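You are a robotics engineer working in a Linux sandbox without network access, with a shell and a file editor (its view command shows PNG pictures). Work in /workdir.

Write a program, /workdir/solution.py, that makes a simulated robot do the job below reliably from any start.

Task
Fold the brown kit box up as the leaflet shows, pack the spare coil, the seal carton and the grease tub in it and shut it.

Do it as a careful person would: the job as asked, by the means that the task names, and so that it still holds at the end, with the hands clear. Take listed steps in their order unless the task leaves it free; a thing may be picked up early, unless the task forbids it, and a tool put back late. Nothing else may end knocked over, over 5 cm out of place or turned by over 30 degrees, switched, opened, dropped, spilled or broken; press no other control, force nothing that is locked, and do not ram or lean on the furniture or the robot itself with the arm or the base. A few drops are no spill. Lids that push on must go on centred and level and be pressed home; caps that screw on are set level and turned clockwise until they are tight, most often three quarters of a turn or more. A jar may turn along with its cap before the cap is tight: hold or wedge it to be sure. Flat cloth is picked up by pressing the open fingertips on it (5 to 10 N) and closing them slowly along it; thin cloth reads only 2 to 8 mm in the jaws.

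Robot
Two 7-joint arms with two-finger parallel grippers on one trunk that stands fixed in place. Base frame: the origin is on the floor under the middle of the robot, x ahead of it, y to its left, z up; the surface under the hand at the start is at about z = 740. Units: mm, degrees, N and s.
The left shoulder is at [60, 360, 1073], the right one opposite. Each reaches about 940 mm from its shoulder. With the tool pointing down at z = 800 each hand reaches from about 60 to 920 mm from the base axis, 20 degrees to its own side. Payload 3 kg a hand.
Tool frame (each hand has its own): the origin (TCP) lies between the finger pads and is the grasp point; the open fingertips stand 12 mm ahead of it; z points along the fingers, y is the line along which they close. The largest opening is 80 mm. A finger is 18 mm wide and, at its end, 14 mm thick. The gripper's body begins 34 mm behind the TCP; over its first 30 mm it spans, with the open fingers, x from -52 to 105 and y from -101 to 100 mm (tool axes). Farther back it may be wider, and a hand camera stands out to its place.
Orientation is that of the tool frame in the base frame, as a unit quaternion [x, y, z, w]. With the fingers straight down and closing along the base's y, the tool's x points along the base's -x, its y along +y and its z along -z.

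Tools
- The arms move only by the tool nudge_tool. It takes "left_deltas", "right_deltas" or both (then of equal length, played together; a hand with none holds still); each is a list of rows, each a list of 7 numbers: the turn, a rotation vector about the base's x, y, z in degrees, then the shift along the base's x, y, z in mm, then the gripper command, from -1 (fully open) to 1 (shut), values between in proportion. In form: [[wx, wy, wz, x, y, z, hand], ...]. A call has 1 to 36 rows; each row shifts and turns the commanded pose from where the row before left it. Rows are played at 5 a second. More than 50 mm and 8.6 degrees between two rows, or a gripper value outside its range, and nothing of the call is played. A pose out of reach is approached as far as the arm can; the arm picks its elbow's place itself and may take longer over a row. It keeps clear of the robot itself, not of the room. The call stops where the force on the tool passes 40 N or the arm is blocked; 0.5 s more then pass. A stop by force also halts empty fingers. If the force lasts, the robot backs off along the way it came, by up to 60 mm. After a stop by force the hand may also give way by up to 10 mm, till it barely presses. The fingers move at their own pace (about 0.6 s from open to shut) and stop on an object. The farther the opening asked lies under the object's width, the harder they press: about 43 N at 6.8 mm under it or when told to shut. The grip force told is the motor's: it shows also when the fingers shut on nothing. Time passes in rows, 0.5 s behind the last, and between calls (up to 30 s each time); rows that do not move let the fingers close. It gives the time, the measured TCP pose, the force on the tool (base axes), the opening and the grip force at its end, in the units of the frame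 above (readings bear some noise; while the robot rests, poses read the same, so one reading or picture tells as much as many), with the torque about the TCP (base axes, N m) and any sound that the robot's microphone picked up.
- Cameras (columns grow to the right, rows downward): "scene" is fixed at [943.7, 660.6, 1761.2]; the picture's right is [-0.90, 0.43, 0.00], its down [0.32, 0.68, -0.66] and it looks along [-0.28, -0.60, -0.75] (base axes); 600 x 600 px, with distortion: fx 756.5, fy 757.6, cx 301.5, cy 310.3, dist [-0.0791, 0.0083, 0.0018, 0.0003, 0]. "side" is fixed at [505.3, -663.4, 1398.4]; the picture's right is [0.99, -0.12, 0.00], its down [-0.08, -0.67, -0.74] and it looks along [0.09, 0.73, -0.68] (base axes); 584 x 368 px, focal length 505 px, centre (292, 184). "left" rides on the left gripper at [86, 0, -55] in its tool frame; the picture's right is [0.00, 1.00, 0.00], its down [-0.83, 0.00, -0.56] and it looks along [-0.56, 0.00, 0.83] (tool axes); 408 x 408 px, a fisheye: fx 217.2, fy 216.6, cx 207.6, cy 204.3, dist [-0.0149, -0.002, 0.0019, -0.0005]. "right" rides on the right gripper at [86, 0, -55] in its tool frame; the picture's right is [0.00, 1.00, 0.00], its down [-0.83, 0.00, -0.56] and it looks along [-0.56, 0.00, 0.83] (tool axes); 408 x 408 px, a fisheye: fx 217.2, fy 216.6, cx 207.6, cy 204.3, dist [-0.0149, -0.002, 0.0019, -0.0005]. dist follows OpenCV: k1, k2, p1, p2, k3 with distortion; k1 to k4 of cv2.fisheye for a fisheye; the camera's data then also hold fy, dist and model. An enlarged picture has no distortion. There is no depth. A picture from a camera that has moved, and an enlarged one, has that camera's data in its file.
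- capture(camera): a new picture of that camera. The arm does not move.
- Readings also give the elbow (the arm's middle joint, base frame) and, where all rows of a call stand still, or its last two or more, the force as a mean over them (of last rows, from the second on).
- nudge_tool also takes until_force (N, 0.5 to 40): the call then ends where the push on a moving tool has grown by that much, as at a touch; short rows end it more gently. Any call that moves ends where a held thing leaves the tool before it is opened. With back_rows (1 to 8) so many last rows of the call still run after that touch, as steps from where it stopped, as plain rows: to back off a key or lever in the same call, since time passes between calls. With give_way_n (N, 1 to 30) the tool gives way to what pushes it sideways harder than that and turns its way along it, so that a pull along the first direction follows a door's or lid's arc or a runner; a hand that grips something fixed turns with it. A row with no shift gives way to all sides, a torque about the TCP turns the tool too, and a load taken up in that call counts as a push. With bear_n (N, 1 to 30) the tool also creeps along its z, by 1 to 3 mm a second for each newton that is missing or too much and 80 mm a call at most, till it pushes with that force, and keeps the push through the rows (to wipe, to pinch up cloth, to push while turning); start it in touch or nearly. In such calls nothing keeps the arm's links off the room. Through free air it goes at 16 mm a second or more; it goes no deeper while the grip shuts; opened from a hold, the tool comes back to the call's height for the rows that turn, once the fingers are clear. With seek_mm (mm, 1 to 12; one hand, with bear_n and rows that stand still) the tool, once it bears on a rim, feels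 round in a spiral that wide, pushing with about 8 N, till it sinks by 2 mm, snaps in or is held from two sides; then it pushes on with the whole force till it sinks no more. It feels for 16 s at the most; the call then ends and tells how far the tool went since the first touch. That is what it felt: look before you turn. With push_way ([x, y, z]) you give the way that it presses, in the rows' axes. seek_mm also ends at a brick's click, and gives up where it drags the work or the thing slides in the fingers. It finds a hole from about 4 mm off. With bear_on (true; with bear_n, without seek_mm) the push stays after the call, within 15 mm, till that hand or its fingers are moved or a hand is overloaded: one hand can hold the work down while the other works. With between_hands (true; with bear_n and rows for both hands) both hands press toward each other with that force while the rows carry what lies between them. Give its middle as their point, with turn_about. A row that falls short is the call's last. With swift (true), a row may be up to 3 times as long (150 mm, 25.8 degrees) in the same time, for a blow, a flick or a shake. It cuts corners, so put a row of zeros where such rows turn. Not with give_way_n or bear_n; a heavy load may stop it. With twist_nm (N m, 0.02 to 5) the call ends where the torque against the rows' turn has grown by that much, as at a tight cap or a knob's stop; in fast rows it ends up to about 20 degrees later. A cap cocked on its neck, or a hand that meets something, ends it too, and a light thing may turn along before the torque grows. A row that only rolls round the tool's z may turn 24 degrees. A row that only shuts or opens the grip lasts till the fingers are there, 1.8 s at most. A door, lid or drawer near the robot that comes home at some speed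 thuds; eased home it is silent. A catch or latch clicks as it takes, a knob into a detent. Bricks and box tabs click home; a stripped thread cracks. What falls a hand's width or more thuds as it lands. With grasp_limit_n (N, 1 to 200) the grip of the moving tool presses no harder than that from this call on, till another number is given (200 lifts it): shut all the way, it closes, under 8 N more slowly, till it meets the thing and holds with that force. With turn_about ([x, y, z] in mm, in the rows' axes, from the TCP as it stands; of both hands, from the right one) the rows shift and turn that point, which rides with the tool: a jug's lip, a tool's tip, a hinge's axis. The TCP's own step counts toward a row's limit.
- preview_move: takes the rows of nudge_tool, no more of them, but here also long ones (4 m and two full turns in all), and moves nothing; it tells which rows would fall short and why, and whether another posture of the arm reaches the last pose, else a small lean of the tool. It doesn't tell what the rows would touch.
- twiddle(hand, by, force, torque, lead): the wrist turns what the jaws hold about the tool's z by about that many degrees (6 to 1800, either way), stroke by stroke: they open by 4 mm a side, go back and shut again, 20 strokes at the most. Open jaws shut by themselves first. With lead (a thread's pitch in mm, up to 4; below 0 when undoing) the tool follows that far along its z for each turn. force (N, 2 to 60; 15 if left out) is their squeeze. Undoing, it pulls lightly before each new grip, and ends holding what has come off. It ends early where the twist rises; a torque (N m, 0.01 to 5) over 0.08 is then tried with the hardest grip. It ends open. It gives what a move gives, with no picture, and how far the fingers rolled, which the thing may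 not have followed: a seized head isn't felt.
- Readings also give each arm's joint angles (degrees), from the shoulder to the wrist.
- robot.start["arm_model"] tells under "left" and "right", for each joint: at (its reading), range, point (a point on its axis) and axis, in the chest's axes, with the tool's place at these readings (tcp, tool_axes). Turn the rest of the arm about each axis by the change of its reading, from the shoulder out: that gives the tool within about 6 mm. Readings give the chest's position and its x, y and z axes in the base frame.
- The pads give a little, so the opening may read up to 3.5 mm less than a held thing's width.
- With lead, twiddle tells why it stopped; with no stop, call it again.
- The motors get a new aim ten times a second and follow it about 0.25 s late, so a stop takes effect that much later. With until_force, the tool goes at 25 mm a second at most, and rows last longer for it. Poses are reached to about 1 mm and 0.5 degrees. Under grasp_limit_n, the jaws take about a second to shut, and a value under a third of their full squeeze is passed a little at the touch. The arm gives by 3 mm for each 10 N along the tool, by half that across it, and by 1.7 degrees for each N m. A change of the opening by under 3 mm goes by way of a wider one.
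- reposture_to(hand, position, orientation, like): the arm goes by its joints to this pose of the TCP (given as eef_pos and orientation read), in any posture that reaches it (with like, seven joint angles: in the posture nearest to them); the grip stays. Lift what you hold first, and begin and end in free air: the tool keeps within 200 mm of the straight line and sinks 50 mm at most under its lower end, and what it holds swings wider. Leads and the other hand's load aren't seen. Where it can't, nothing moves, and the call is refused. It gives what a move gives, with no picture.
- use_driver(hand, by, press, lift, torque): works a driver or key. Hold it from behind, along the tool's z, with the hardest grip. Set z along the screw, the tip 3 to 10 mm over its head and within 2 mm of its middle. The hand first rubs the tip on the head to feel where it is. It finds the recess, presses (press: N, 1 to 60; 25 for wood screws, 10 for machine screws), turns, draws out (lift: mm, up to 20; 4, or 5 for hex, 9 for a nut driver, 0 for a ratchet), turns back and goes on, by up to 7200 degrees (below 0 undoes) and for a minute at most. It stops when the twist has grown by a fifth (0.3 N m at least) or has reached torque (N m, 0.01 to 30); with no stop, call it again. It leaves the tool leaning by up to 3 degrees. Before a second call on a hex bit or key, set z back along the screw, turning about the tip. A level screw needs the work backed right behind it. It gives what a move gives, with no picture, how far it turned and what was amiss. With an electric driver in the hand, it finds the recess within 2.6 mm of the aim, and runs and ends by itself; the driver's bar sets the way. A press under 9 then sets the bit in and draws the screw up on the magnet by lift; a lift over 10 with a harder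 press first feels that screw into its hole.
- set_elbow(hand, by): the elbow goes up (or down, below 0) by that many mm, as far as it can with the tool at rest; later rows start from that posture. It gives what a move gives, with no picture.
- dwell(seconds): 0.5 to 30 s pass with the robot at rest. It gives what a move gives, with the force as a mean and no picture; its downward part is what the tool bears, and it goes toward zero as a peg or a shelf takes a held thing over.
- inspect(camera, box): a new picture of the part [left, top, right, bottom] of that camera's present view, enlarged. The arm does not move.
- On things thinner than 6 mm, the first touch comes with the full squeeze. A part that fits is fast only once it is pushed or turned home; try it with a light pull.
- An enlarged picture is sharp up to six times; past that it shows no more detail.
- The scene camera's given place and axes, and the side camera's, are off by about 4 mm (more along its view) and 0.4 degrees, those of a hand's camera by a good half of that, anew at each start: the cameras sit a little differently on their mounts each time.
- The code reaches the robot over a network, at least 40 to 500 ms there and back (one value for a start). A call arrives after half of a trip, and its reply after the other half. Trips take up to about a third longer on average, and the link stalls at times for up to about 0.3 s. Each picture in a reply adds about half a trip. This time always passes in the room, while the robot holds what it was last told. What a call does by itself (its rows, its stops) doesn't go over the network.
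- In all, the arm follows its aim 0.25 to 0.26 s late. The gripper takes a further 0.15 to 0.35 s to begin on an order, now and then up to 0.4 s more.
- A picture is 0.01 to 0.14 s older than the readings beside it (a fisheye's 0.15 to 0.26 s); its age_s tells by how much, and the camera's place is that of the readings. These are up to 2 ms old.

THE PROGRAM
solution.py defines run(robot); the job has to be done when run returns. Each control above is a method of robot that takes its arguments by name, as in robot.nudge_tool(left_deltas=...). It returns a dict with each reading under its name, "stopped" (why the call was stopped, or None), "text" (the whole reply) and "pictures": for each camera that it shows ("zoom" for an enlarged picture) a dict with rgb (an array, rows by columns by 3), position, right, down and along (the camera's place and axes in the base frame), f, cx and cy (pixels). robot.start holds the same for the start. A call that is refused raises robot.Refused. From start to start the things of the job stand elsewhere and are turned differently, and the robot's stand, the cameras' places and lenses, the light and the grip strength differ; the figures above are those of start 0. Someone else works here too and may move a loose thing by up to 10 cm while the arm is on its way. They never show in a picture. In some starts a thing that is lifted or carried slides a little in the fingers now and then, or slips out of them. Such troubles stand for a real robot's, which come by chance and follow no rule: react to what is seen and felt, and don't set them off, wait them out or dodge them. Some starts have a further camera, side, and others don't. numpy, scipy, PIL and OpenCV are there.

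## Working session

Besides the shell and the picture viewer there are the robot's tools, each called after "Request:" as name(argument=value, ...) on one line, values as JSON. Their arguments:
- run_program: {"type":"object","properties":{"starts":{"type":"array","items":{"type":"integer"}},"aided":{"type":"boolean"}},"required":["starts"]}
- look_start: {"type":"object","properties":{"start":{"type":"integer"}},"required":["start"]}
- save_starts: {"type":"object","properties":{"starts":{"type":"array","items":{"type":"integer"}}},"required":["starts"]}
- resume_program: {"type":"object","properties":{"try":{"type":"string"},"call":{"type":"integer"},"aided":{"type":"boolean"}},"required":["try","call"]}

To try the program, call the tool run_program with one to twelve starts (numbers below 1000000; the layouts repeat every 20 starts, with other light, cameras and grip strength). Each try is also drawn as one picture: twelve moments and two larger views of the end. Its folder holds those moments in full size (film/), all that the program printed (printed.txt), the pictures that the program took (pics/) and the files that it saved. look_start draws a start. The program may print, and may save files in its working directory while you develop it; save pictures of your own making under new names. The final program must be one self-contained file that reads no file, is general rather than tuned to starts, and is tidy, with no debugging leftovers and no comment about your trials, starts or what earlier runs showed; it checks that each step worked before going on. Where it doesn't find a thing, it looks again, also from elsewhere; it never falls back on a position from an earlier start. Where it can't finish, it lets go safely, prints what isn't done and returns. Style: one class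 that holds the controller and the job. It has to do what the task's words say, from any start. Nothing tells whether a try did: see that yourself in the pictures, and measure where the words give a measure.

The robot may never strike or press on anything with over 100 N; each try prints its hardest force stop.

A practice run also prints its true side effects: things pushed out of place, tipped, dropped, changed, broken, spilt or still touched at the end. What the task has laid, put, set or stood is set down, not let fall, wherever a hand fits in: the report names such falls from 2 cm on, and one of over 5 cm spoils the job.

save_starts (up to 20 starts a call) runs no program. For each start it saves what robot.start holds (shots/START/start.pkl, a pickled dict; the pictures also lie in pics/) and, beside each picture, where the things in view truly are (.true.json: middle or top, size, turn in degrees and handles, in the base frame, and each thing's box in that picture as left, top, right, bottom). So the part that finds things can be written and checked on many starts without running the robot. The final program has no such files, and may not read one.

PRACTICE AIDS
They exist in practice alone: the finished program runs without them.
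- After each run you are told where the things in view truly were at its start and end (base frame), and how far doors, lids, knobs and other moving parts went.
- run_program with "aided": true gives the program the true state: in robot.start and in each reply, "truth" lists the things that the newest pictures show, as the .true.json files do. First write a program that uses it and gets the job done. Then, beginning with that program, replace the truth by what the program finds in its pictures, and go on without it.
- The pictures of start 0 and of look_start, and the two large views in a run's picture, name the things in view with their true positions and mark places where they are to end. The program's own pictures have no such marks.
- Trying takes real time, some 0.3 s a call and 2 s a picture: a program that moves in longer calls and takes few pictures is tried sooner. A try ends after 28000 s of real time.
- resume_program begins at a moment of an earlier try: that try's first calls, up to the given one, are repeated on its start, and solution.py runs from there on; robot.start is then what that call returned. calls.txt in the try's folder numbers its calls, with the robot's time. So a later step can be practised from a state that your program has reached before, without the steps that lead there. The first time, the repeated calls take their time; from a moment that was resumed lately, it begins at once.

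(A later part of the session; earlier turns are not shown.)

```bash
cd /workdir/runs; grep -B8 -A3 'raise_front:891 stopped' 052_start262/log.txt | cut -c1-130; sed -n '888,892p' 052_start262/solution.py; grep -h -B3 -A1 -E 'fold the flap AGAIN|side AGAIN' 052_start279/log.txt | cut -c1-110; grep -A12 '## fold the flap @' 052_start279/log.txt | cut -c1-110;  grep -A10 '## fold the right side @' 052_start264/log.txt | cut -c1-110; grep -h -A8 'slipped out' 052_start263/log.txt | cut -c1-130
```

```text
562    v24 n2 1.00 d-1,-0,-0 rfe=86/87
562 ## raise the front wall @436,-6,-3 sw-2,-2 | | d-1,-0,-0 
604 lift_edge:778 | fw=4 | d2,-1,-0 L0,3,20 R-4,-3,0
606 lift_edge:778 | fw=8 iw=5 wt=6 | d2,-1,-0 L-0,2,19 R-4,-1,0
608 lift_edge:778 | fw=-0 iw=0 wt=0 | d2,-1,-0 L1,2,20
641 raise_front:892 | wt=15 | d4,-1,1 L2,2,22
652    v25 n2 1.00 d-0,0,0 fw=-1/-0 wt=12/15 iw=2/-2
652 ## raise the front wall AGAIN @438,-7,-2 sw-2,-3 | | d-0,0,0 
685 !m raise_front:891 stopped in row 3 (right hand): F at 40 N (the readings are from after the stop); the commanded pose is now 
reset left [4. 1.] -3
reset right [108. -21.] -2
708    v26 n2 1.00 d-0,0,-0 fw=-1/1 wt=16/16 iw=2/0
        self.travel({'right': at(length + 8, 10)}, 40)
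        self.go('right', at(length + 4, 4), step=1.5, still=1)
        self.skim('right')
        self.creep('right', U, 5, 14, .25)
        self.go('right', [at(length * cos(fold) - 1, max(1.5, length * sin(fold) - 16))
246 lift_edge:778 | ls=0 | d1,-2,0 R-3,-5,21
262    v9 n1 0.81 d-1,-1,0 ls=2/0
275    v10 n2 1.00 d0,-1,0 lfe=0/0 lbe=0/0
275 ## fold the left side AGAIN @507,-8,1 sw0,1 | | d0,-1,0 
319 lift_edge:778 | ls=4 | d1,-2,0 L1,12,0 R-4,-5,23
--
1152 lift_edge:778 | f=0 | d-1,3,-1 L-9,3,28
1169    v30 n1 0.95 d1,-3,0 f=3/0
1175    v31 n2 0.99 d1,-0,-0
1175 ## fold the flap AGAIN @378,-8,-1 sw-6,-3 | | d1,-0,-0 
1230    v32 n1 0.96 d0,-2,0 f=3/0
1236    v33 n2 1.00 d0,-1,-0
1236 ## fold the flap AGAIN @379,-8,-1 sw-6,-3 | | d0,-1,-0 
1247 ~g hold_down:384 left [99, 24, 99] [192.  44.  88.] sw9,6
1105 ## fold the flap @380,-12,0 sw-6,-3 | | d1,-1,-0 
1118 ~g hold_down:384 left [99, 24, 99] [191.  46.  88.] sw9,6
1140 lift_edge:774 | f=3 | d-0,-0,-0 L-9,3,28 R11,0,1
1152 lift_edge:778 | f=0 | d-1,3,-1 L-9,3,28
1169    v30 n1 0.95 d1,-3,0 f=3/0
1175    v31 n2 0.99 d1,-0,-0
1175 ## fold the flap AGAIN @378,-8,-1 sw-6,-3 | | d1,-0,-0 
1230    v32 n1 0.96 d0,-2,0 f=3/0
1236    v33 n2 1.00 d0,-1,-0
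1236 ## fold the flap AGAIN @379,-8,-1 sw-6,-3 | | d0,-1,-0 
1247 ~g hold_down:384 left [99, 24, 99] [192.  44.  88.] sw9,6
1275 lift_edge:778 | f=7 | d-1,3,-1 L-8,2,28 R11,-1,-0
1276 lift_edge:778 | f=14 | d-1,3,-1 L-8,2,29 R11,-1,-1
130 ## fold the right side @503,4,1 sw-0,1 | | d-0,-1,-0 
176 lift_edge:778 | rs=3 | d2,0,-0 L-3,6,20 R0,-12,0
178 lift_edge:778 | rs=0 | d2,0,-0 L-2,5,21
192    v10 n1 0.84 d-0,-0,-1 rs=1/0
206    v11 n2 0.99 d-0,0,-1 rfe=0/0 rbe=-3/0
206 ## fold the right side AGAIN @505,4,2 sw-0,1 | | d-0,0,-1 
241 lift_edge:778 | rs=6 | d2,0,0 L-3,4,22 R1,-9,-1
243 lift_edge:778 | rs=13 | d2,0,-1 L-4,4,22 R3,-10,-1
244 lift_edge:778 | rs=22 | d2,0,-1 L-4,5,23 R2,-12,0
246 lift_edge:778 | rs=30 | d2,0,-1 L-5,6,23 R1,-11,1
248 lift_edge:778 | rs=39 | d2,0,-1 L-4,6,23 R1,-9,2
30 !! the grease tub has slipped out w=80.2,14.7 | | d-1,1,-0 
reset left [21.  4.] -1
reset right [12. -2.] -3
48    v4 n2 1.00 d-1,1,-0
48 ## lay the blank straight @413,-25,67 sw1,-1 | | d-1,1,-0 
85    v5 n2 1.00 d-1,1,-0
85 ## lay the blank straight AGAIN @428,-2,32 sw-6,3 | | d-1,1,-0 
115    v6 n2 1.00 d-1,-1,-0
reset left [ 82. -15.] -2
```

```bash
cd /workdir; wc -l src/*.py; cat src/a_head.py src/a_model.py
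```

```text
   88 src/a_head.py
  103 src/a_model.py
  253 src/b_motion.py
  281 src/c_vision.py
  553 src/d_job.py
 1278 total
"""Folds the kit box as its leaflet shows, packs the coil, the carton and the tub, and shuts it.

Hand poses are (position, rotation, opening) in the box frame: its origin lies on the table under
the middle of the box's floor, u points to the lid, v to the left and z up. Units: mm, degrees, N.
"""
from collections import Counter
from contextlib import suppress
from functools import partial

import cv2
import numpy as np
from scipy.spatial.transform import Rotation

TABLE_Z = 740.0
HANDS = ('left', 'right')
SIDE = {'left': 1, 'right': -1}
OTHER = {'left': 'right', 'right': 'left'}
U, V, Z = np.eye(3)
DOWN = np.diag([-1.0, 1.0, -1.0])
TIP = (0, 0, 12)            # middle of the fingertips, in the tool frame
HALF = 1.4                  # half the thickness of the card
CARD_WARMTH = .22           # by how much log(red / blue) of the card exceeds that of the table
SHADE_WARMTH = .09          # by how much it grows in shade, as log(green) falls by one
WING, FLAP = 94, 60         # the angles at which wings and flap are to rest before the lid is shut
GRID = np.mgrid[60:1100:4., -600:560:4.].transpose(1, 2, 0)
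TUB, COIL, CARTON = 'grease tub', 'spare coil', 'seal carton'
SIZE = {TUB: (44, 44, 27), COIL: (44, 36, 28), CARTON: (60, 40, 26)}
PLACE = {TUB: (32, -32), COIL: (32, 36), CARTON: (-24, 0)}
FOOTPRINT = {TUB: (22, 22), COIL: (26, 18), CARTON: (20, 30)}     # half extents along u and v when packed
ENDS = {'back': 1, 'front': -1}
FRONT = ('front wall', 'wall top', 'inner wall')
HINGED = ('floor', 'back wall', 'lid', 'flap')      # these still swing once the tray is locked


def cos(angle):
    return np.cos(np.radians(angle))


def sin(angle):
    return np.sin(np.radians(angle))


def wrap(angle, period=360):
    return (angle + period / 2) % period - period / 2


def turn(axis, angle):
    return Rotation.from_rotvec(np.radians(angle) * np.asarray(axis, float)).as_matrix()


def level(angle):
    """Unit vector in the table's plane."""
    return cos(angle) * U + sin(angle) * V


def steep(angle):
    """Unit vector that rises by this angle from u."""
    return cos(angle) * U + sin(angle) * Z


def posture(camera, lean=0, way=0):
    """Fingers down, the camera toward one direction and the hand leaning toward another."""
    return turn(np.cross(Z, level(way)), lean) @ turn(Z, camera + 180) @ DOWN


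def pose(point, rotation, opening=0, on=TIP):
    """The pose that puts the tool's point `on` at `point`."""
    return np.asarray(point, float) - rotation @ np.asarray(on, float), rotation, opening


def foremost(rotation, way, width=13):
    """The point of the fingertips that lies farthest along a direction."""
    x, y, _ = np.clip(6 * rotation.T @ way, -1, 1)
    return 9 * x, width * y, 12


def standing(point, rotation, opening=0):
    """The pose whose lowest fingertip corner is at the height of `point`."""
    rise = 9 * abs(rotation[2, 0]) + (opening / 2 + 13) * abs(rotation[2, 1])
    return pose(point + rise * Z, rotation, opening)


def reared(hand_pose, angle):
    """A pose carried along with the tray as it tips up about the crease of the back wall."""
    position, rotation, opening = hand_pose
    hinge, tip = 69 * U + HALF * Z, turn(V, angle)
    return hinge + tip @ (position - hinge), tip @ rotation, opening


def mirrored(*corners):
    return [*corners, *((u, -v) for u, v in corners[::-1])]


def blank_panels():
    """For each panel: the panel it hangs on, the way it leads from their crease, and its flat outline,
    whose first corner lies on that crease. Floor and back wall both rise from the table."""
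    panels = {
        'floor': (None, 180, mirrored((69, 81.5), (-69, 81.5))),
        'front wall': ('floor', 180, mirrored((-69, 83), (-112.5, 83))),
        'wall top': ('front wall', 180, mirrored((-112.5, 79), (-118.6, 79))),
        'inner wall': ('wall top', 180, mirrored((-118.6, 79), (-160.3, 76), (-160.3, 63), (-162.7, 60),
                                                 (-162.7, 30), (-160.3, 27))),
        'back wall': (None, 0, mirrored((69, 82), (112.5, 82))),
        'lid': ('back wall', 0, mirrored((112.5, 77.5), (240.5, 77.5))),
        'flap': ('lid', 0, mirrored((240.5, 74.5), (275.2, 60.3)))}
    for hand, side in SIDE.items():
        for part, parent, way, outline in (
                ('side', 'floor', 90, [(-66, 81.5), (-66, 125), (66, 125), (66, 81.5)]),
                ('front ear', hand + ' side', 180,
                 [(-66, 85.5), (-121.5, 85.5), (-121.5, 113), (-101, 123.5), (-66, 123.5)]),
                ('back ear', hand + ' side', 0, [(66, 85.5), (116.5, 85.5), (116.5, 113), (97, 123), (66, 123)]),
                ('wing', 'lid', 90, [(118, 77.5), (128, 94), (142, 105.5), (158, 112.5), (220, 112.3), (234, 77.5)])):
            panels[f'{hand} {part}'] = parent, way * side, [(u, v * side) for u, v in outline]
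    return panels


def rim_points():
    """Points along the edges of each panel. Each comes four times: in place, moved along its edge,
    moved out of its panel, and moved to the card's face."""
    rims = {}
    for name, (_, _, outline) in PANELS.items():
        corners = np.c_[outline, np.full(len(outline), HALF)]
        rims[name] = []
        for first, second in zip(corners, np.roll(corners, -1, axis=0)):
            length = np.linalg.norm(second - first)
            along, count = (second - first) / length, 1 + int(length / 5)
            out = np.cross(along, Z) * np.sign(np.cross(along, Z) @ (first - corners.mean(axis=0)))
            rims[name] += [first + (k + .5) / count * length * along + [0 * Z, along, out, HALF * Z]
                           for k in range(count)]
    return {name: np.array(points) for name, points in rims.items()}


PANELS = blank_panels()
RIMS = rim_points()
PARTS = {name: np.repeat(list(RIMS), list(map(len, RIMS.values()))) == name for name in PANELS}


def folded(shape):
    """The rim points in the base frame. A shape holds the floor's x, y and yaw, then the folds."""
    frames = {None: (turn(Z, shape[2]), np.r_[shape[:2], TABLE_Z])}
    for (name, (parent, way, outline)), angle in zip(PANELS.items(), shape[3:]):
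        (axes, origin), crease = frames[parent], np.r_[outline[0], HALF]
        bend = turn(level(way - 90), angle)
        frames[name] = axes @ bend, origin + axes @ (crease - bend @ crease)
    return np.concatenate([RIMS[name] @ frames[name][0].T + frames[name][1] for name in PANELS])


def project(view, points, mount):
    """Pixels of points in a hand's fisheye picture; mount is the camera's shift and turn off its given place."""
    axes = np.array([view['right'], view['down'], view['along']]).T
    seen = ((points - view['position']) @ axes - mount[:3]) @ turn(mount[3:], 1)
    aside = np.hypot(seen[..., 0], seen[..., 1]) + 1e-9
    angle = np.arctan2(aside, seen[..., 2])
    scale = angle * np.polyval([*view['dist'][::-1], 1], angle ** 2) / aside
    return seen[..., :2] * scale[..., None] * (view['f'], view['fy']) + (view['cx'] - .5, view['cy'] - .5)


def sample(image, pixels):
    """The image's values at a two-dimensional array of pixels; NaN where there is no picture."""
    return cv2.remap(image, pixels.astype(np.float32), None, cv2.INTER_LINEAR, borderValue=np.nan)


def disc(size):
    return cv2.getStructuringElement(cv2.MORPH_ELLIPSE, (size, size))


def is_yellow(warmth, tint):
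    return (warmth > .55) & (tint > .27 * warmth)


def is_blue(warmth, tint):
    """Deep blue, or pale blue beside it, as where a lamp glares."""
    deep = np.uint8((warmth < -.5) & (tint < .12))
    return (warmth < -.3) & (cv2.dilate(cv2.erode(deep, disc(3)), disc(35)) > 0)


# How each thing looks: the mean height of its coloured faces, and a test of their warmth and tint.
COLOURS = {COIL: (19, is_yellow),
           CARTON: (19, is_blue),
           TUB: (27, lambda warmth, tint: (tint > .15) & (warmth < -.1))}
UPTURNED_TUB = 18, lambda warmth, tint: (warmth < -.06) & (warmth > -.45)


def silhouette(size, pixels):
    """The mask that the panels fill, given the pixels of their rim points."""
    mask = np.zeros(size, np.uint8)
    for part in PARTS.values():
        cv2.fillPoly(mask, [np.int32(16 * pixels[part])], 1, shift=4)
    return mask
```

```bash
cd /workdir; cat src/b_motion.py
```

```text
class KitBoxJob:
    """The controller and the job. A blocked move raises InterruptedError; giving up, RuntimeError."""

    def __init__(self, robot):
        self.robot = robot
        self.reading = robot.start
        self.clicks = 0
        self.aim = {}
        self.opening = {hand: 80 for hand in HANDS}
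        self.set_frame((500, 0), 0)
        self.fold = dict.fromkeys(PANELS, 0.0)
        self.unsure = set()
        self.pushes = {}
        self.mount = {hand: np.zeros(6) for hand in HANDS}
        self.table_colour = {}
        self.limits = {}
        self.things = {}
        self.carrier = None
        self.tries = Counter()
        for hand in HANDS:
            self.take_aim(hand)

    # ---------------------------------------------------------------- moving the hands

    def set_frame(self, middle, yaw):
        self.origin = np.array([middle[0], middle[1], TABLE_Z])
        self.yaw = wrap(yaw)
        self.axes = turn(Z, yaw)

    def local(self, hand_pose):
        """A pose in the base frame, told in the box frame."""
        position, rotation, opening = hand_pose
        return self.axes.T @ (position - self.origin), self.axes.T @ rotation, opening

    def measured(self, hand):
        return (np.array(self.reading[hand + '_eef_pos']),
                Rotation.from_quat(self.reading[hand + '_orientation']).as_matrix())

    def where(self, hand, on=TIP):
        position, rotation, _ = self.local((*self.measured(hand), 0))
        return position + rotation @ np.asarray(on, float)

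    def force(self, hand):
        return self.axes.T @ self.reading[hand + '_force']

    def width(self, hand):
        return self.reading[hand + '_gripper_width']

    def shifted(self, hand, shift=(0, 0, 0), opening=None):
        position, rotation, was = self.local((*self.aim[hand], self.opening[hand]))
        return position + shift, rotation, was if opening is None else opening

    def take_aim(self, hand, trust=1.0):
        """Draws the remembered aim toward the measured pose, allowing for the arm's give."""
        position, rotation = self.measured(hand)
        load = rotation.T @ self.reading[hand + '_force']
        loaded = np.linalg.norm(load) > 2.5
        if trust == 1:
            self.aim[hand] = position - loaded * rotation @ (load * [.15, .15, .3]), rotation
        elif not loaded:
            old_position, old_rotation = self.aim[hand]
            twist = Rotation.from_matrix(rotation @ old_rotation.T).as_rotvec()
            self.aim[hand] = (old_position + trust * (position - old_position),
                              Rotation.from_rotvec(trust * twist).as_matrix() @ old_rotation)

    def move(self, goals, step=40, swing=8, still=0, **options):
        """Leads each hand through its poses. False tells that a touch ended the move early."""
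        goals = {hand: goal if isinstance(goal, list) else [goal] for hand, goal in goals.items()}
        rows = {hand: [] for hand in goals}
        aim = dict(self.aim)
        for k in range(max(map(len, goals.values()))):
            legs, count = {}, 1
            for hand, poses in goals.items():
                position, rotation, self.opening[hand] = poses[min(k, len(poses) - 1)]
                position, rotation = self.origin + self.axes @ position, self.axes @ rotation
                twist = np.degrees(Rotation.from_matrix(rotation @ aim[hand][1].T).as_rotvec())
                shift = position - aim[hand][0]
                legs[hand], aim[hand] = np.r_[twist, shift], (position, rotation)
                count = max(count, int(np.ceil(max(np.linalg.norm(twist) / swing,
                                                   np.linalg.norm(shift) / step))))
            for hand, leg in legs.items():
                rows[hand] += [[*(leg / count).tolist(), float(1 - self.opening[hand] / 40)]] * count
        for own in rows.values():
            own += [[0] * 6 + own[-1][6:]] * still
        for first in range(0, len(own), 36):
            self.reading = self.robot.nudge_tool(
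                **{hand + '_deltas': rows[hand][first:first + 36] for hand in goals}, **options)
            text, stop = self.reading['text'], self.reading['stopped'] or ''
            self.clicks += sum(line.count('click') for line in text.splitlines() if 'heard' in line)
            if stop or 'out of reach' in text:
                for hand in goals:
                    self.take_aim(hand)
                if 'as was asked' in stop or 'held thing' in stop:
                    return False
                raise InterruptedError(stop or 'out of reach')
        for hand in goals:
            self.aim[hand] = aim[hand]
            lengths = [length for length in np.linalg.norm(np.array(rows[hand])[:, 3:6], axis=1) if length]
            slack = 7 + .35 * np.linalg.norm(self.force(hand)) + .15 * sum(lengths[-1:])
            if np.linalg.norm(aim[hand][0] - self.measured(hand)[0]) > slack:
                self.take_aim(hand)
                raise InterruptedError('a hand falls short')
            if lengths:
                self.take_aim(hand, .6 if len(lengths) > 1 and max(lengths[-3:]) < 2.6 else .2)
        return True

    def go(self, hand, poses, **options):
        return self.move({hand: poses}, **options)

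    def grip(self, hand, opening, still=4, **options):
        return self.go(hand, self.shifted(hand, opening=opening), still=still, **options)

    def wait(self, seconds):
        self.reading = self.robot.dwell(seconds=seconds)

    def wrist(self, hand, rotation):
        """Splits a rotation into a lean and a yaw that lies within the wrist's range."""
        rotation = self.axes @ rotation
        axis = np.cross(Z, -rotation[:, 2])
        size = np.linalg.norm(axis)
        lean = axis / (size + 1e-12) * np.arctan2(size, -rotation[2, 2])
        x, y, _ = Rotation.from_rotvec(-lean).apply(rotation[:, 0])
        middle = -57 * SIDE[hand]
        return lean, middle + wrap(np.degrees(np.arctan2(y, x)) + 180 - middle)

    def route(self, hand, goal, height):
        """Poses that lead up to a height and across, to above the goal."""
        start = self.shifted(hand)
        (lean0, yaw0), (lean1, yaw1) = self.wrist(hand, start[1]), self.wrist(hand, goal[1])
        first, last = (np.r_[end[0][:2], max(height, end[0][2])] for end in (start, goal))
        poses = [(first, *start[1:])] if start[0][2] < height - 1 else []
        count = 1 + int(max(abs(yaw1 - yaw0) / 7.5, np.linalg.norm(last - first) / 42,
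                            np.degrees(np.linalg.norm(lean1 - lean0)) / 3))
        for k in np.linspace(0, 1, count + 1)[1:]:
            lean = Rotation.from_rotvec(lean0 + k * (lean1 - lean0)).as_matrix()
            rotation = self.axes.T @ lean @ turn(Z, yaw0 + k * (yaw1 - yaw0)) @ DOWN
            poses.append((first + k * (last - first), rotation, goal[2]))
        return poses

    def travel(self, goals, height=110, **options):
        """Goes across at a height, and down to the goal only when the fingers are at their opening."""
        self.move({hand: self.route(hand, goal, height) for hand, goal in goals.items()},
                  step=45, swing=8.5, **options)
        for hand, (_, _, opening) in goals.items():
            if hand != self.carrier and abs(self.width(hand) - opening) > 3:
                self.grip(hand, opening, 6, grasp_limit_n=200)
        if any(position[2] < height for position, _, _ in goals.values()):
            self.move(goals, **options)

    def rise(self, hand, height=100):
        """Lifts a hand straight up, gently at first."""
        rest = max(18, height - self.shifted(hand)[0][2])
        self.go(hand, [self.shifted(hand, k * Z) for k in (2, 4, 7, 11, 18, rest)])

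    def park(self, *hands):
        self.travel({hand: self.local(pose((450, 330 * SIDE[hand], TABLE_Z + 210),
                                           posture(90 * SIDE[hand]), 80)) for hand in hands}, 190)

    def creep(self, hand, way, force, most, gain=.16):
        """Pushes in small steps till the force is there; tells whether it came."""
        self.grip(hand, None, 1)
        while most > 0:
            felt = -self.force(hand) @ way
            if felt > .88 * force:
                return True
            step = np.clip((force - felt) * gain, .3, 2)
            self.go(hand, self.shifted(hand, step * way), step=.55, still=2)
            most -= step
        return False

    def skim(self, hand):
        """Brings the fingertips to just above the table, without touching it."""
        for _ in range(6):
            gap = self.where(hand)[2] - 9 * abs(self.measured(hand)[1][2, 0])
            if .8 < gap < 1.5:
                return
            self.go(hand, self.shifted(hand, .85 * (1.15 - gap) * Z), step=.8, still=2)

    def bear(self, hands, force):
        """Lowers hands that stand just above the card till each presses on it with this force."""
        for _ in range(9):
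            missing = {hand: force - self.force(hand)[2] for hand in hands}
            if max(map(abs, missing.values())) < 2:
                break
            self.move({hand: self.shifted(hand, -np.clip(.33 * missing[hand], -2, 4) * Z) for hand in hands},
                      step=1.5, still=2)
        if any(self.force(hand)[2] < force / 2 or self.where(hand)[2] > 12 for hand in hands):
            raise InterruptedError('a hand does not rest on the card')

    def hold_down(self, hand, spot, rotation, opening, force=22):
        """Sets the fingertips on the card and leaves them pressing there."""
        self.travel({hand: standing(np.r_[spot, 12], rotation, opening)}, 100)
        self.go(hand, standing(np.r_[spot, 4], rotation, opening), step=2, still=2)
        self.bear([hand], force)

    def pinch(self, hand, least, most, force=200):
        """Shuts the fingers on something of a known thickness."""
        self.grip(hand, 0, 5, grasp_limit_n=force)
        for _ in range(10):
            if self.width(hand) < most:
                break
            self.grip(hand, 0, 10)
        if not least < self.width(hand) < most:
            raise InterruptedError('the fingers do not hold what they should')

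    def touch_down(self, hand):
        """Lowers a hand till it, or the thing in it, meets something; tells the height of its fingertips."""
        self.go(hand, self.shifted(hand, (-2 - self.where(hand)[2]) * Z), step=3, until_force=3)
        return self.where(hand)[2]

    def let_go(self, hand):
        self.grip(hand, min(80, self.width(hand) + 10))
        self.carrier = None

    def release(self, hand, height):
        """Lets go and lifts the hand if it is low."""
        if hand == self.carrier:
            self.touch_down(hand)
            self.let_go(hand)
        if self.opening[hand] == 0 and self.width(hand) > 1.5:
            self.grip(hand, min(80, self.width(hand) + 20))
            self.go(hand, self.shifted(hand, -50 * self.shifted(hand)[1][:, 2]), step=8)
        if self.shifted(hand)[0][2] < height - 3:
            self.rise(hand, height)

    def by_load(self):
        return sorted(HANDS, key=lambda hand: self.force(hand)[2])

    def elbow_aside(self, hand):
        """How far the elbow has strayed from the upright plane through shoulder and wrist."""
        shoulder = np.add(self.robot.start['chest position'], self.robot.start['arm_model'][hand]['point'][0])
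        position, rotation = self.measured(hand)
        normal = np.cross(position - 200 * rotation[:, 2] - shoulder, Z)
        return abs((self.reading[hand + '_elbow'] - shoulder) @ normal) / np.linalg.norm(normal)

    def reset_arm(self, hand):
        with suppress(self.robot.Refused):
            self.reading = self.robot.reposture_to(
                hand=hand, position=[480, 280 * SIDE[hand], TABLE_Z + 260], orientation=[0, 1, 0, 0],
                like=self.robot.start[hand + '_joint angles'])
        self.take_aim(hand)

    def recover(self):
        """After a blocked move: frees the hands and brings the arms back to their first posture."""
        for height in (110, 110, 200, 200):
            for hand in self.by_load():
                with suppress(InterruptedError):
                    self.release(hand, height)
        for hand in HANDS:
            if self.where(hand)[2] > 90:
                self.reset_arm(hand)
```

```bash
cd /workdir; cat src/c_vision.py
```

```text
    # ---------------------------------------------------------------- seeing

    def picture(self, hand):
        return self.prepared(hand, self.robot.capture(camera=hand)['pictures'][hand])

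    def prepared(self, hand, picture):
        """Adds maps of how the colour differs from the table's; they are NaN where the open hand is in the way."""
        red, green, blue = np.log(picture['rgb'] + np.float32(4)).transpose(2, 0, 1)
        down, across = np.indices(red.shape)
        down, across = (down - picture['cy']) / picture['f'], abs(across - picture['cx']) / picture['f']
        hidden = (down > .6) | (down > .235) & (across > .31) | (np.hypot(down, across) > 1.03)
        cut = cv2.morphologyEx(green, cv2.MORPH_BLACKHAT, np.ones((5, 5), np.uint8))
        view = dict(picture, hand=hand, warmth=red - blue, tint=green - (red + blue) / 2, light=green, cut=cut)
        for layer in ('warmth', 'tint', 'cut'):
            view[layer] = np.where(hidden, np.float32('nan'), view[layer])
        if hand not in self.table_colour:
            self.table_colour[hand] = self.commonest_colour(view)
        for layer, table in self.table_colour[hand].items():
            view[layer] -= table
        view['card'] = np.clip((view['warmth'] + SHADE_WARMTH * view['light'].clip(-1.5, 0)) / CARD_WARMTH, 0, 1)
        view['brown'] = np.exp(red) * (1 - np.exp(-view['warmth']))
        return view

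    def commonest_colour(self, view):
        """The table's colour, known as the cooler of two common ones that differ as table and card do."""
        seen = {layer: self.seen_on(view, layer, GRID[85:175, 85:195], 0) for layer in ('warmth', 'tint', 'light')}
        levels = np.arange(-.4, .8, .005)
        table, card = (np.array([(abs(seen['warmth'] - at - more) < .025).sum() for at in levels])
                       for more in (0, CARD_WARMTH))
        on_table = abs(seen['warmth'] - levels[(table * card).argmax()]) < .05
        return {layer: np.median(values[on_table]) for layer, values in seen.items()}

    def seen_on(self, view, layer, spots, height):
        """What a picture shows at these spots of a level plane."""
        points = np.dstack([spots, np.full(spots.shape[:2], TABLE_Z + height)])
        return sample(view[layer], project(view, points, self.mount[view['hand']]))

    def shape(self):
        return np.r_[self.origin[:2], self.yaw, [self.fold[panel] for panel in PANELS]]

    def find_edges(self, view, shape, mount, reach):
        """Pairs the rim points on the box's outline with the nearest edges between card and no card."""
        spot, along, out, face = project(view, folded(shape), mount).transpose(1, 0, 2)
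        normal = (along - spot)[:, ::-1] * (1, -1)
        normal *= (np.sign(np.sum(normal * (out - spot), axis=1)) / np.linalg.norm(normal, axis=1))[:, None]
        steps = np.arange(-reach - 1.5, reach + 2, .5)
        thickness = abs(np.sum(normal * (face - spot), axis=1))
        across = spot[:, None] + (thickness[:, None] + steps)[..., None] * normal[:, None]
        covered = sample(silhouette(view['card'].shape, spot).astype(np.float32), across)
        card, brown = sample(view['card'], across), sample(view['brown'], across)
        rim = np.flatnonzero((covered[:, (steps > 1) & (steps < 5)] == 0).all(axis=1) & np.isfinite(card).all(axis=1))
        drop = (card[rim, :-6] - card[rim, 6:]).clip(0)
        best = (drop - .3 * (steps[3:-3] / reach) ** 2).argmax(axis=1)
        near = (brown[rim, 1:-5] - brown[rim, 5:-1]).clip(0) ** 2 * (abs(np.arange(drop.shape[1]) - best[:, None]) < 6) + 1e-9
        miss = near @ steps[3:-3] / near.sum(axis=1)
        found = drop[np.arange(len(rim)), best] > .35
        return rim, normal[rim], miss, found

    def refine(self, views, shape, spread, mount_spread=np.zeros(6)):
        """Fits the shape and the cameras' mounts to the edges, each within about its spread.
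        Tells also what share of the outline was found where the fit has it."""
        first = np.r_[shape, self.mount['left'], self.mount['right']]
        state, spread = first.copy(), np.r_[spread, mount_spread, mount_spread]
        free = np.flatnonzero(spread)

        def mounts(state):
            return dict(zip(HANDS, state[-12:].reshape(2, 6)))

        def offsets(state):
            points = folded(state[:-12])[:, 0]
            return np.concatenate([np.sum(project(view, points[rim], mounts(state)[view['hand']]) * normal, axis=1)
                                   for view, (rim, normal, _, _) in zip(views, edges)])

        for reach in (12, 9, 6, 4, 3, 3):
            edges = [self.find_edges(view, state[:-12], mounts(state)[view['hand']], reach) for view in views]
            miss, found = (np.concatenate([edge[k] for edge in edges]) for k in (2, 3))
            now = offsets(state)
            slopes = np.array([(offsets(state + .1 * unit) - now) / .1 for unit in np.eye(len(state))[free]]).T
            change = np.zeros(len(free))
            for _ in range(4):
                weights = found / (1 + ((miss - slopes @ change) / (reach / 3)) ** 2) ** 2
                change = np.linalg.solve(slopes.T * weights @ slopes + np.diag(spread[free] ** -2.),
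                                         slopes.T * weights @ miss + (first - state)[free] / spread[free] ** 2)
            state[free] += change
        return np.sum(found & (abs(miss) < 1.5)) / max(len(miss), 100), state[:-12], mounts(state)

    def likeness(self, views, shape, ear):
        """How well a shape covers the card, and how well an ear's edges lie on cut edges."""
        total, points = 0, folded(shape)[:, 0]
        for view in views:
            pixels = project(view, points, self.mount[view['hand']])
            total += np.nansum(view['card'][silhouette(view['card'].shape, pixels) > 0] - .5)
            if ear:
                free = pixels[PARTS[ear]][abs(RIMS[ear][:, 0, 0]) > 67]
                total += 12 * np.nansum(np.sqrt(sample(view['cut'], free[None]).clip(0, .5)))
        return total

    def vary(self, views, shape, k, values, ear=None):
        """The shape with the best of these values for its k-th number."""
        shapes, expected = np.tile(shape, (len(values), 1)), self.shape()[k]
        shapes[:, k] = values
        return max(shapes, key=lambda other: self.likeness(views, other, ear) - .2 * abs(other[k] - expected))

    def swing(self, views, shape, panels):
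        """Tries each of these panels at all its angles."""
        for k, panel in enumerate(PANELS, 3):
            if panel in panels and 'ear' in panel:
                shape = self.vary(views, shape, k, range(-60, 94, 3), panel)
            elif panel in panels:
                shape = self.vary(views, shape, k, range(0, 100, 3))
        return shape

    def search(self, views):
        """The place and yaw, anywhere on the table, at which the flat blank covers the most card."""
        card = np.nansum([self.seen_on(view, 'card', GRID, 0) - .5 for view in views], axis=0)
        flat, best = np.zeros(len(PANELS)), []
        for yaw in range(0, 360, 3):
            blank = silhouette((141, 141), folded(np.r_[0, 0, yaw, flat])[:, 0, 1::-1] / 4 + 70)
            cover = cv2.filter2D(card, -1, np.float32(blank), borderType=cv2.BORDER_CONSTANT)
            best.append((cover.max(), *GRID.reshape(-1, 2)[cover.argmax()], yaw))
        return np.r_[max(best)[1:], flat]

    def fits(self, views):
        """Fits of the box: first as it should be, then as it may be after a shove or a mishap."""
        def spread(panels):
            return np.r_[30, 30, 10, [8 if panel in panels else 3 if self.fold[panel] > 5 else .5 for panel in PANELS]]

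        if self.is_flat() and not self.unsure:
            yield self.refine(views, self.search(views), spread(()))
            return
        shape = self.refine(views, self.shape(), spread(self.unsure))[1]
        shape = self.swing(views, np.r_[shape[:3], self.shape()[3:]], self.unsure)
        yield self.refine(views, shape, spread(self.unsure))
        for panels in (self.unsure, self.unsure | set(HINGED if self.is_locked() else ())):
            for shape in (shape, self.shape()):
                for _ in range(3):
                    for k, stride in enumerate((5, 5, 2)):
                        shape = self.vary(views, shape, k, shape[k] + stride * np.arange(-20, 21))
                    shape = self.swing(views, shape, panels)
                yield self.refine(views, shape, spread(panels))

    def fit_box(self, views):
        """Finds the box and its folds in these pictures; tells whether that worked."""
        best, best_shape = 0, None
        for share, shape, _ in self.fits(views):
            if share > best + .03:
                best, best_shape = share, shape
            if best > .9:
                break
        if best < .6:
            return False
        self.set_frame(best_shape[:2], best_shape[2])
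        self.fold, self.unsure = dict(zip(PANELS, best_shape[3:])), set()
        return True

    def find_limits(self, views):
        """The job's part of the table, which reaches from its near and right edges to the yellow line."""
        def rise(profile):
            return np.convolve(np.pad(profile, 4, 'edge'), np.repeat((1, -1), 4), 'same')[4:-4]

        xs, ys = GRID[:, 0, 0], GRID[0, :, 1]
        warmth, tint = (np.array([self.seen_on(view, layer, GRID, 0) for view in views]) for layer in ('warmth', 'tint'))
        yellow = is_yellow(warmth, tint).any(axis=0) & (ys > 0)
        line = np.convolve(yellow.sum(axis=0), np.ones(3), 'same').argmax()
        along = xs[cv2.erode(np.uint8(yellow[:, line]), np.ones(5)).ravel() > 0]
        if len(along) < 40:
            return False
        table = np.nan_to_num(warmth.clip(-.08, 0) + 2 * tint.clip(-.03, 0), nan=-.14)
        ahead = np.median(table.max(axis=0)[:, abs(ys - ys[line] + 280) < 280], axis=1)
        near = xs[np.argmax(rise(ahead) * (abs(xs - along[0] + 25) < 30))] - 2
        across = np.percentile(table[1::2].max(axis=0)[abs(xs - near - 170) < 150], 70, axis=0)
        right = ys[np.argmax(rise(across) * (ys < ys[line] - 400))] - 2
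        self.limits = {'near': near, 'right': right, 'left': ys[line] - 6}
        return True

    def find_thing(self, view, thing, turned_over=False):
        """The middle of a thing in a picture and the direction of its length, or None."""
        near, right, left = (self.limits[edge] for edge in ('near', 'right', 'left'))
        height, has_colour = UPTURNED_TUB if turned_over else COLOURS[thing]
        spots = np.mgrid[near - 30:near + 520:1.5, right - 30:left + 40:1.5].transpose(1, 2, 0)
        warmth, tint = (self.seen_on(view, layer, spots, height) for layer in ('warmth', 'tint'))
        _, camera_y, camera_z = view['position'] - TABLE_Z * Z
        on_line = abs(camera_y + (spots[..., 1] - camera_y) / (1 - height / camera_z) - left - 6) < 9
        mask = np.uint8(has_colour(warmth, tint) & ~(on_line & (thing == COIL)))
        for operation, size in ((cv2.MORPH_OPEN, 3), (cv2.MORPH_CLOSE, 17), (cv2.MORPH_OPEN, 9)):
            mask = cv2.morphologyEx(mask, operation, disc(size))
        count, labels = cv2.connectedComponents(mask)
        unseen, found = cv2.dilate(np.uint8(np.isnan(warmth)), disc(5)), []
        for blob in (labels == label for label in range(1, count)):
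            middle, sides, yaw = cv2.minAreaRect(np.float32(spots[blob]))
            if (min(sides) < SIZE[thing][1] / 2 or max(sides) > SIZE[thing][0] + 35 or unseen[blob].any()
                    or middle[0] < near or not right < middle[1] < left + 15):
                continue
            ways = np.array([level(yaw + 90 * k)[:2] for k in range(4)])
            if thing == COIL:       # its grey plug stands out on one side
                plug = spots[(warmth < -.06) & (np.linalg.norm(spots - middle, axis=2) < 31)]
                long = np.argmax(ways @ np.sum(plug - middle, axis=0))
            else:
                long = np.argmax(np.std(spots[blob] @ ways.T, axis=0))
            distance = np.linalg.norm(middle - self.things[thing]) if thing in self.things else -blob.sum()
            found.append((distance, *middle, yaw + 90 * long))
        if not found or turned_over and min(found)[0] > 150:
            return None
        return np.array(min(found)[1:3]), min(found)[3]

    def find_things(self, views):
        """Notes where the things are, each as the nearest camera sees it."""
        for thing in SIZE:
            seen = [(np.linalg.norm(found[0] - view['position'][:2]), *found[0])
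                    for view in views if (found := self.find_thing(view, thing))]
            if seen:
                self.things[thing] = np.array(min(seen)[1:])

    def expect(self, panel, angle=None):
        """Notes where a panel should have come to rest, for the next look to check."""
        self.fold[panel] = self.fold[panel] if angle is None else angle
        self.unsure.add(panel)

    def views_from(self, goals, height):
        self.travel(goals, height, still=2)
        return [self.picture(hand) for hand in goals]

    def survey(self):
        """Looks over the whole table, from one place after another, till all of the job is found."""
        views = []
        for x, y in ((480, 200), (620, 180), (400, 270)):
            views += self.views_from({hand: self.local(pose((x, y * SIDE[hand], TABLE_Z + 290),
                                                            posture(90 * SIDE[hand]), 80)) for hand in HANDS}, 290)
            if (self.limits or self.find_limits(views)) and self.fit_box(views):
                self.find_things(views)
                if len(self.things) == len(SIZE):
                    return
        raise RuntimeError('the box, or a thing that goes into it, is not to be found')

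    def look(self, *hands):
        """Finds the box and its folds again; with one hand's camera while the other hand holds it down."""
        before = self.origin
        x, y, _ = self.origin + 40 * self.axes[:, 0]
        views = self.views_from({hand: self.local(pose((min(x, 620), y + 170 * SIDE[hand], TABLE_Z + 200),
                                                       posture(90 * SIDE[hand], 10, 90 * SIDE[hand]), 80))
                                 for hand in hands or HANDS}, 170)
        found = self.fit_box(views)
        if hands:
            if not found or np.linalg.norm(self.origin - before) > 12:
                raise InterruptedError('the box is not where it was')
        elif found:
            self.find_things(views)
        else:
            self.survey()

    def calibrate(self):
        """Learns from the flat blank how the hands' cameras sit on their mounts."""
        views = []
        for u, camera in ((-10, 180), (130, 20)):
            views += self.views_from({hand: pose((u, 170 * SIDE[hand], 200), posture(camera * SIDE[hand]), 80)
                                      for hand in HANDS}, 170)
        share, _, mounts = self.refine(views, self.shape(), np.r_[30, 30, 10, np.zeros(len(PANELS))],
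                                       np.repeat((2.5, .3), 3))
        if share > .6:
            self.mount = mounts

    def sight(self, hand, thing, goal):
        """A thing's middle and yaw as the hand sees them from this pose, or None."""
        view, = self.views_from({hand: goal}, goal[0][2])
        found = self.find_thing(view, thing) or thing == TUB and self.find_thing(view, thing, True)
        if found:
            self.things[thing] = found[0]
        return found

    def locate(self, hand, thing):
        """Looks down on a thing, from elsewhere if it does not show, till it is seen from close by."""
        for camera, height in ((180, 130), (90 * SIDE[hand], 200), (180, 140), (135 * SIDE[hand], 250), (180, 130)):
            spot = self.things[thing]
            found = self.sight(hand, thing, self.local(pose(np.r_[spot, TABLE_Z + height] - 20 * level(camera),
                                                            posture(camera), 80)))
            if found and np.linalg.norm(found[0] - spot) < 35:
                return found
        del self.things[thing]
        self.survey()
        raise InterruptedError('the ' + thing + ' is not where it was')
```

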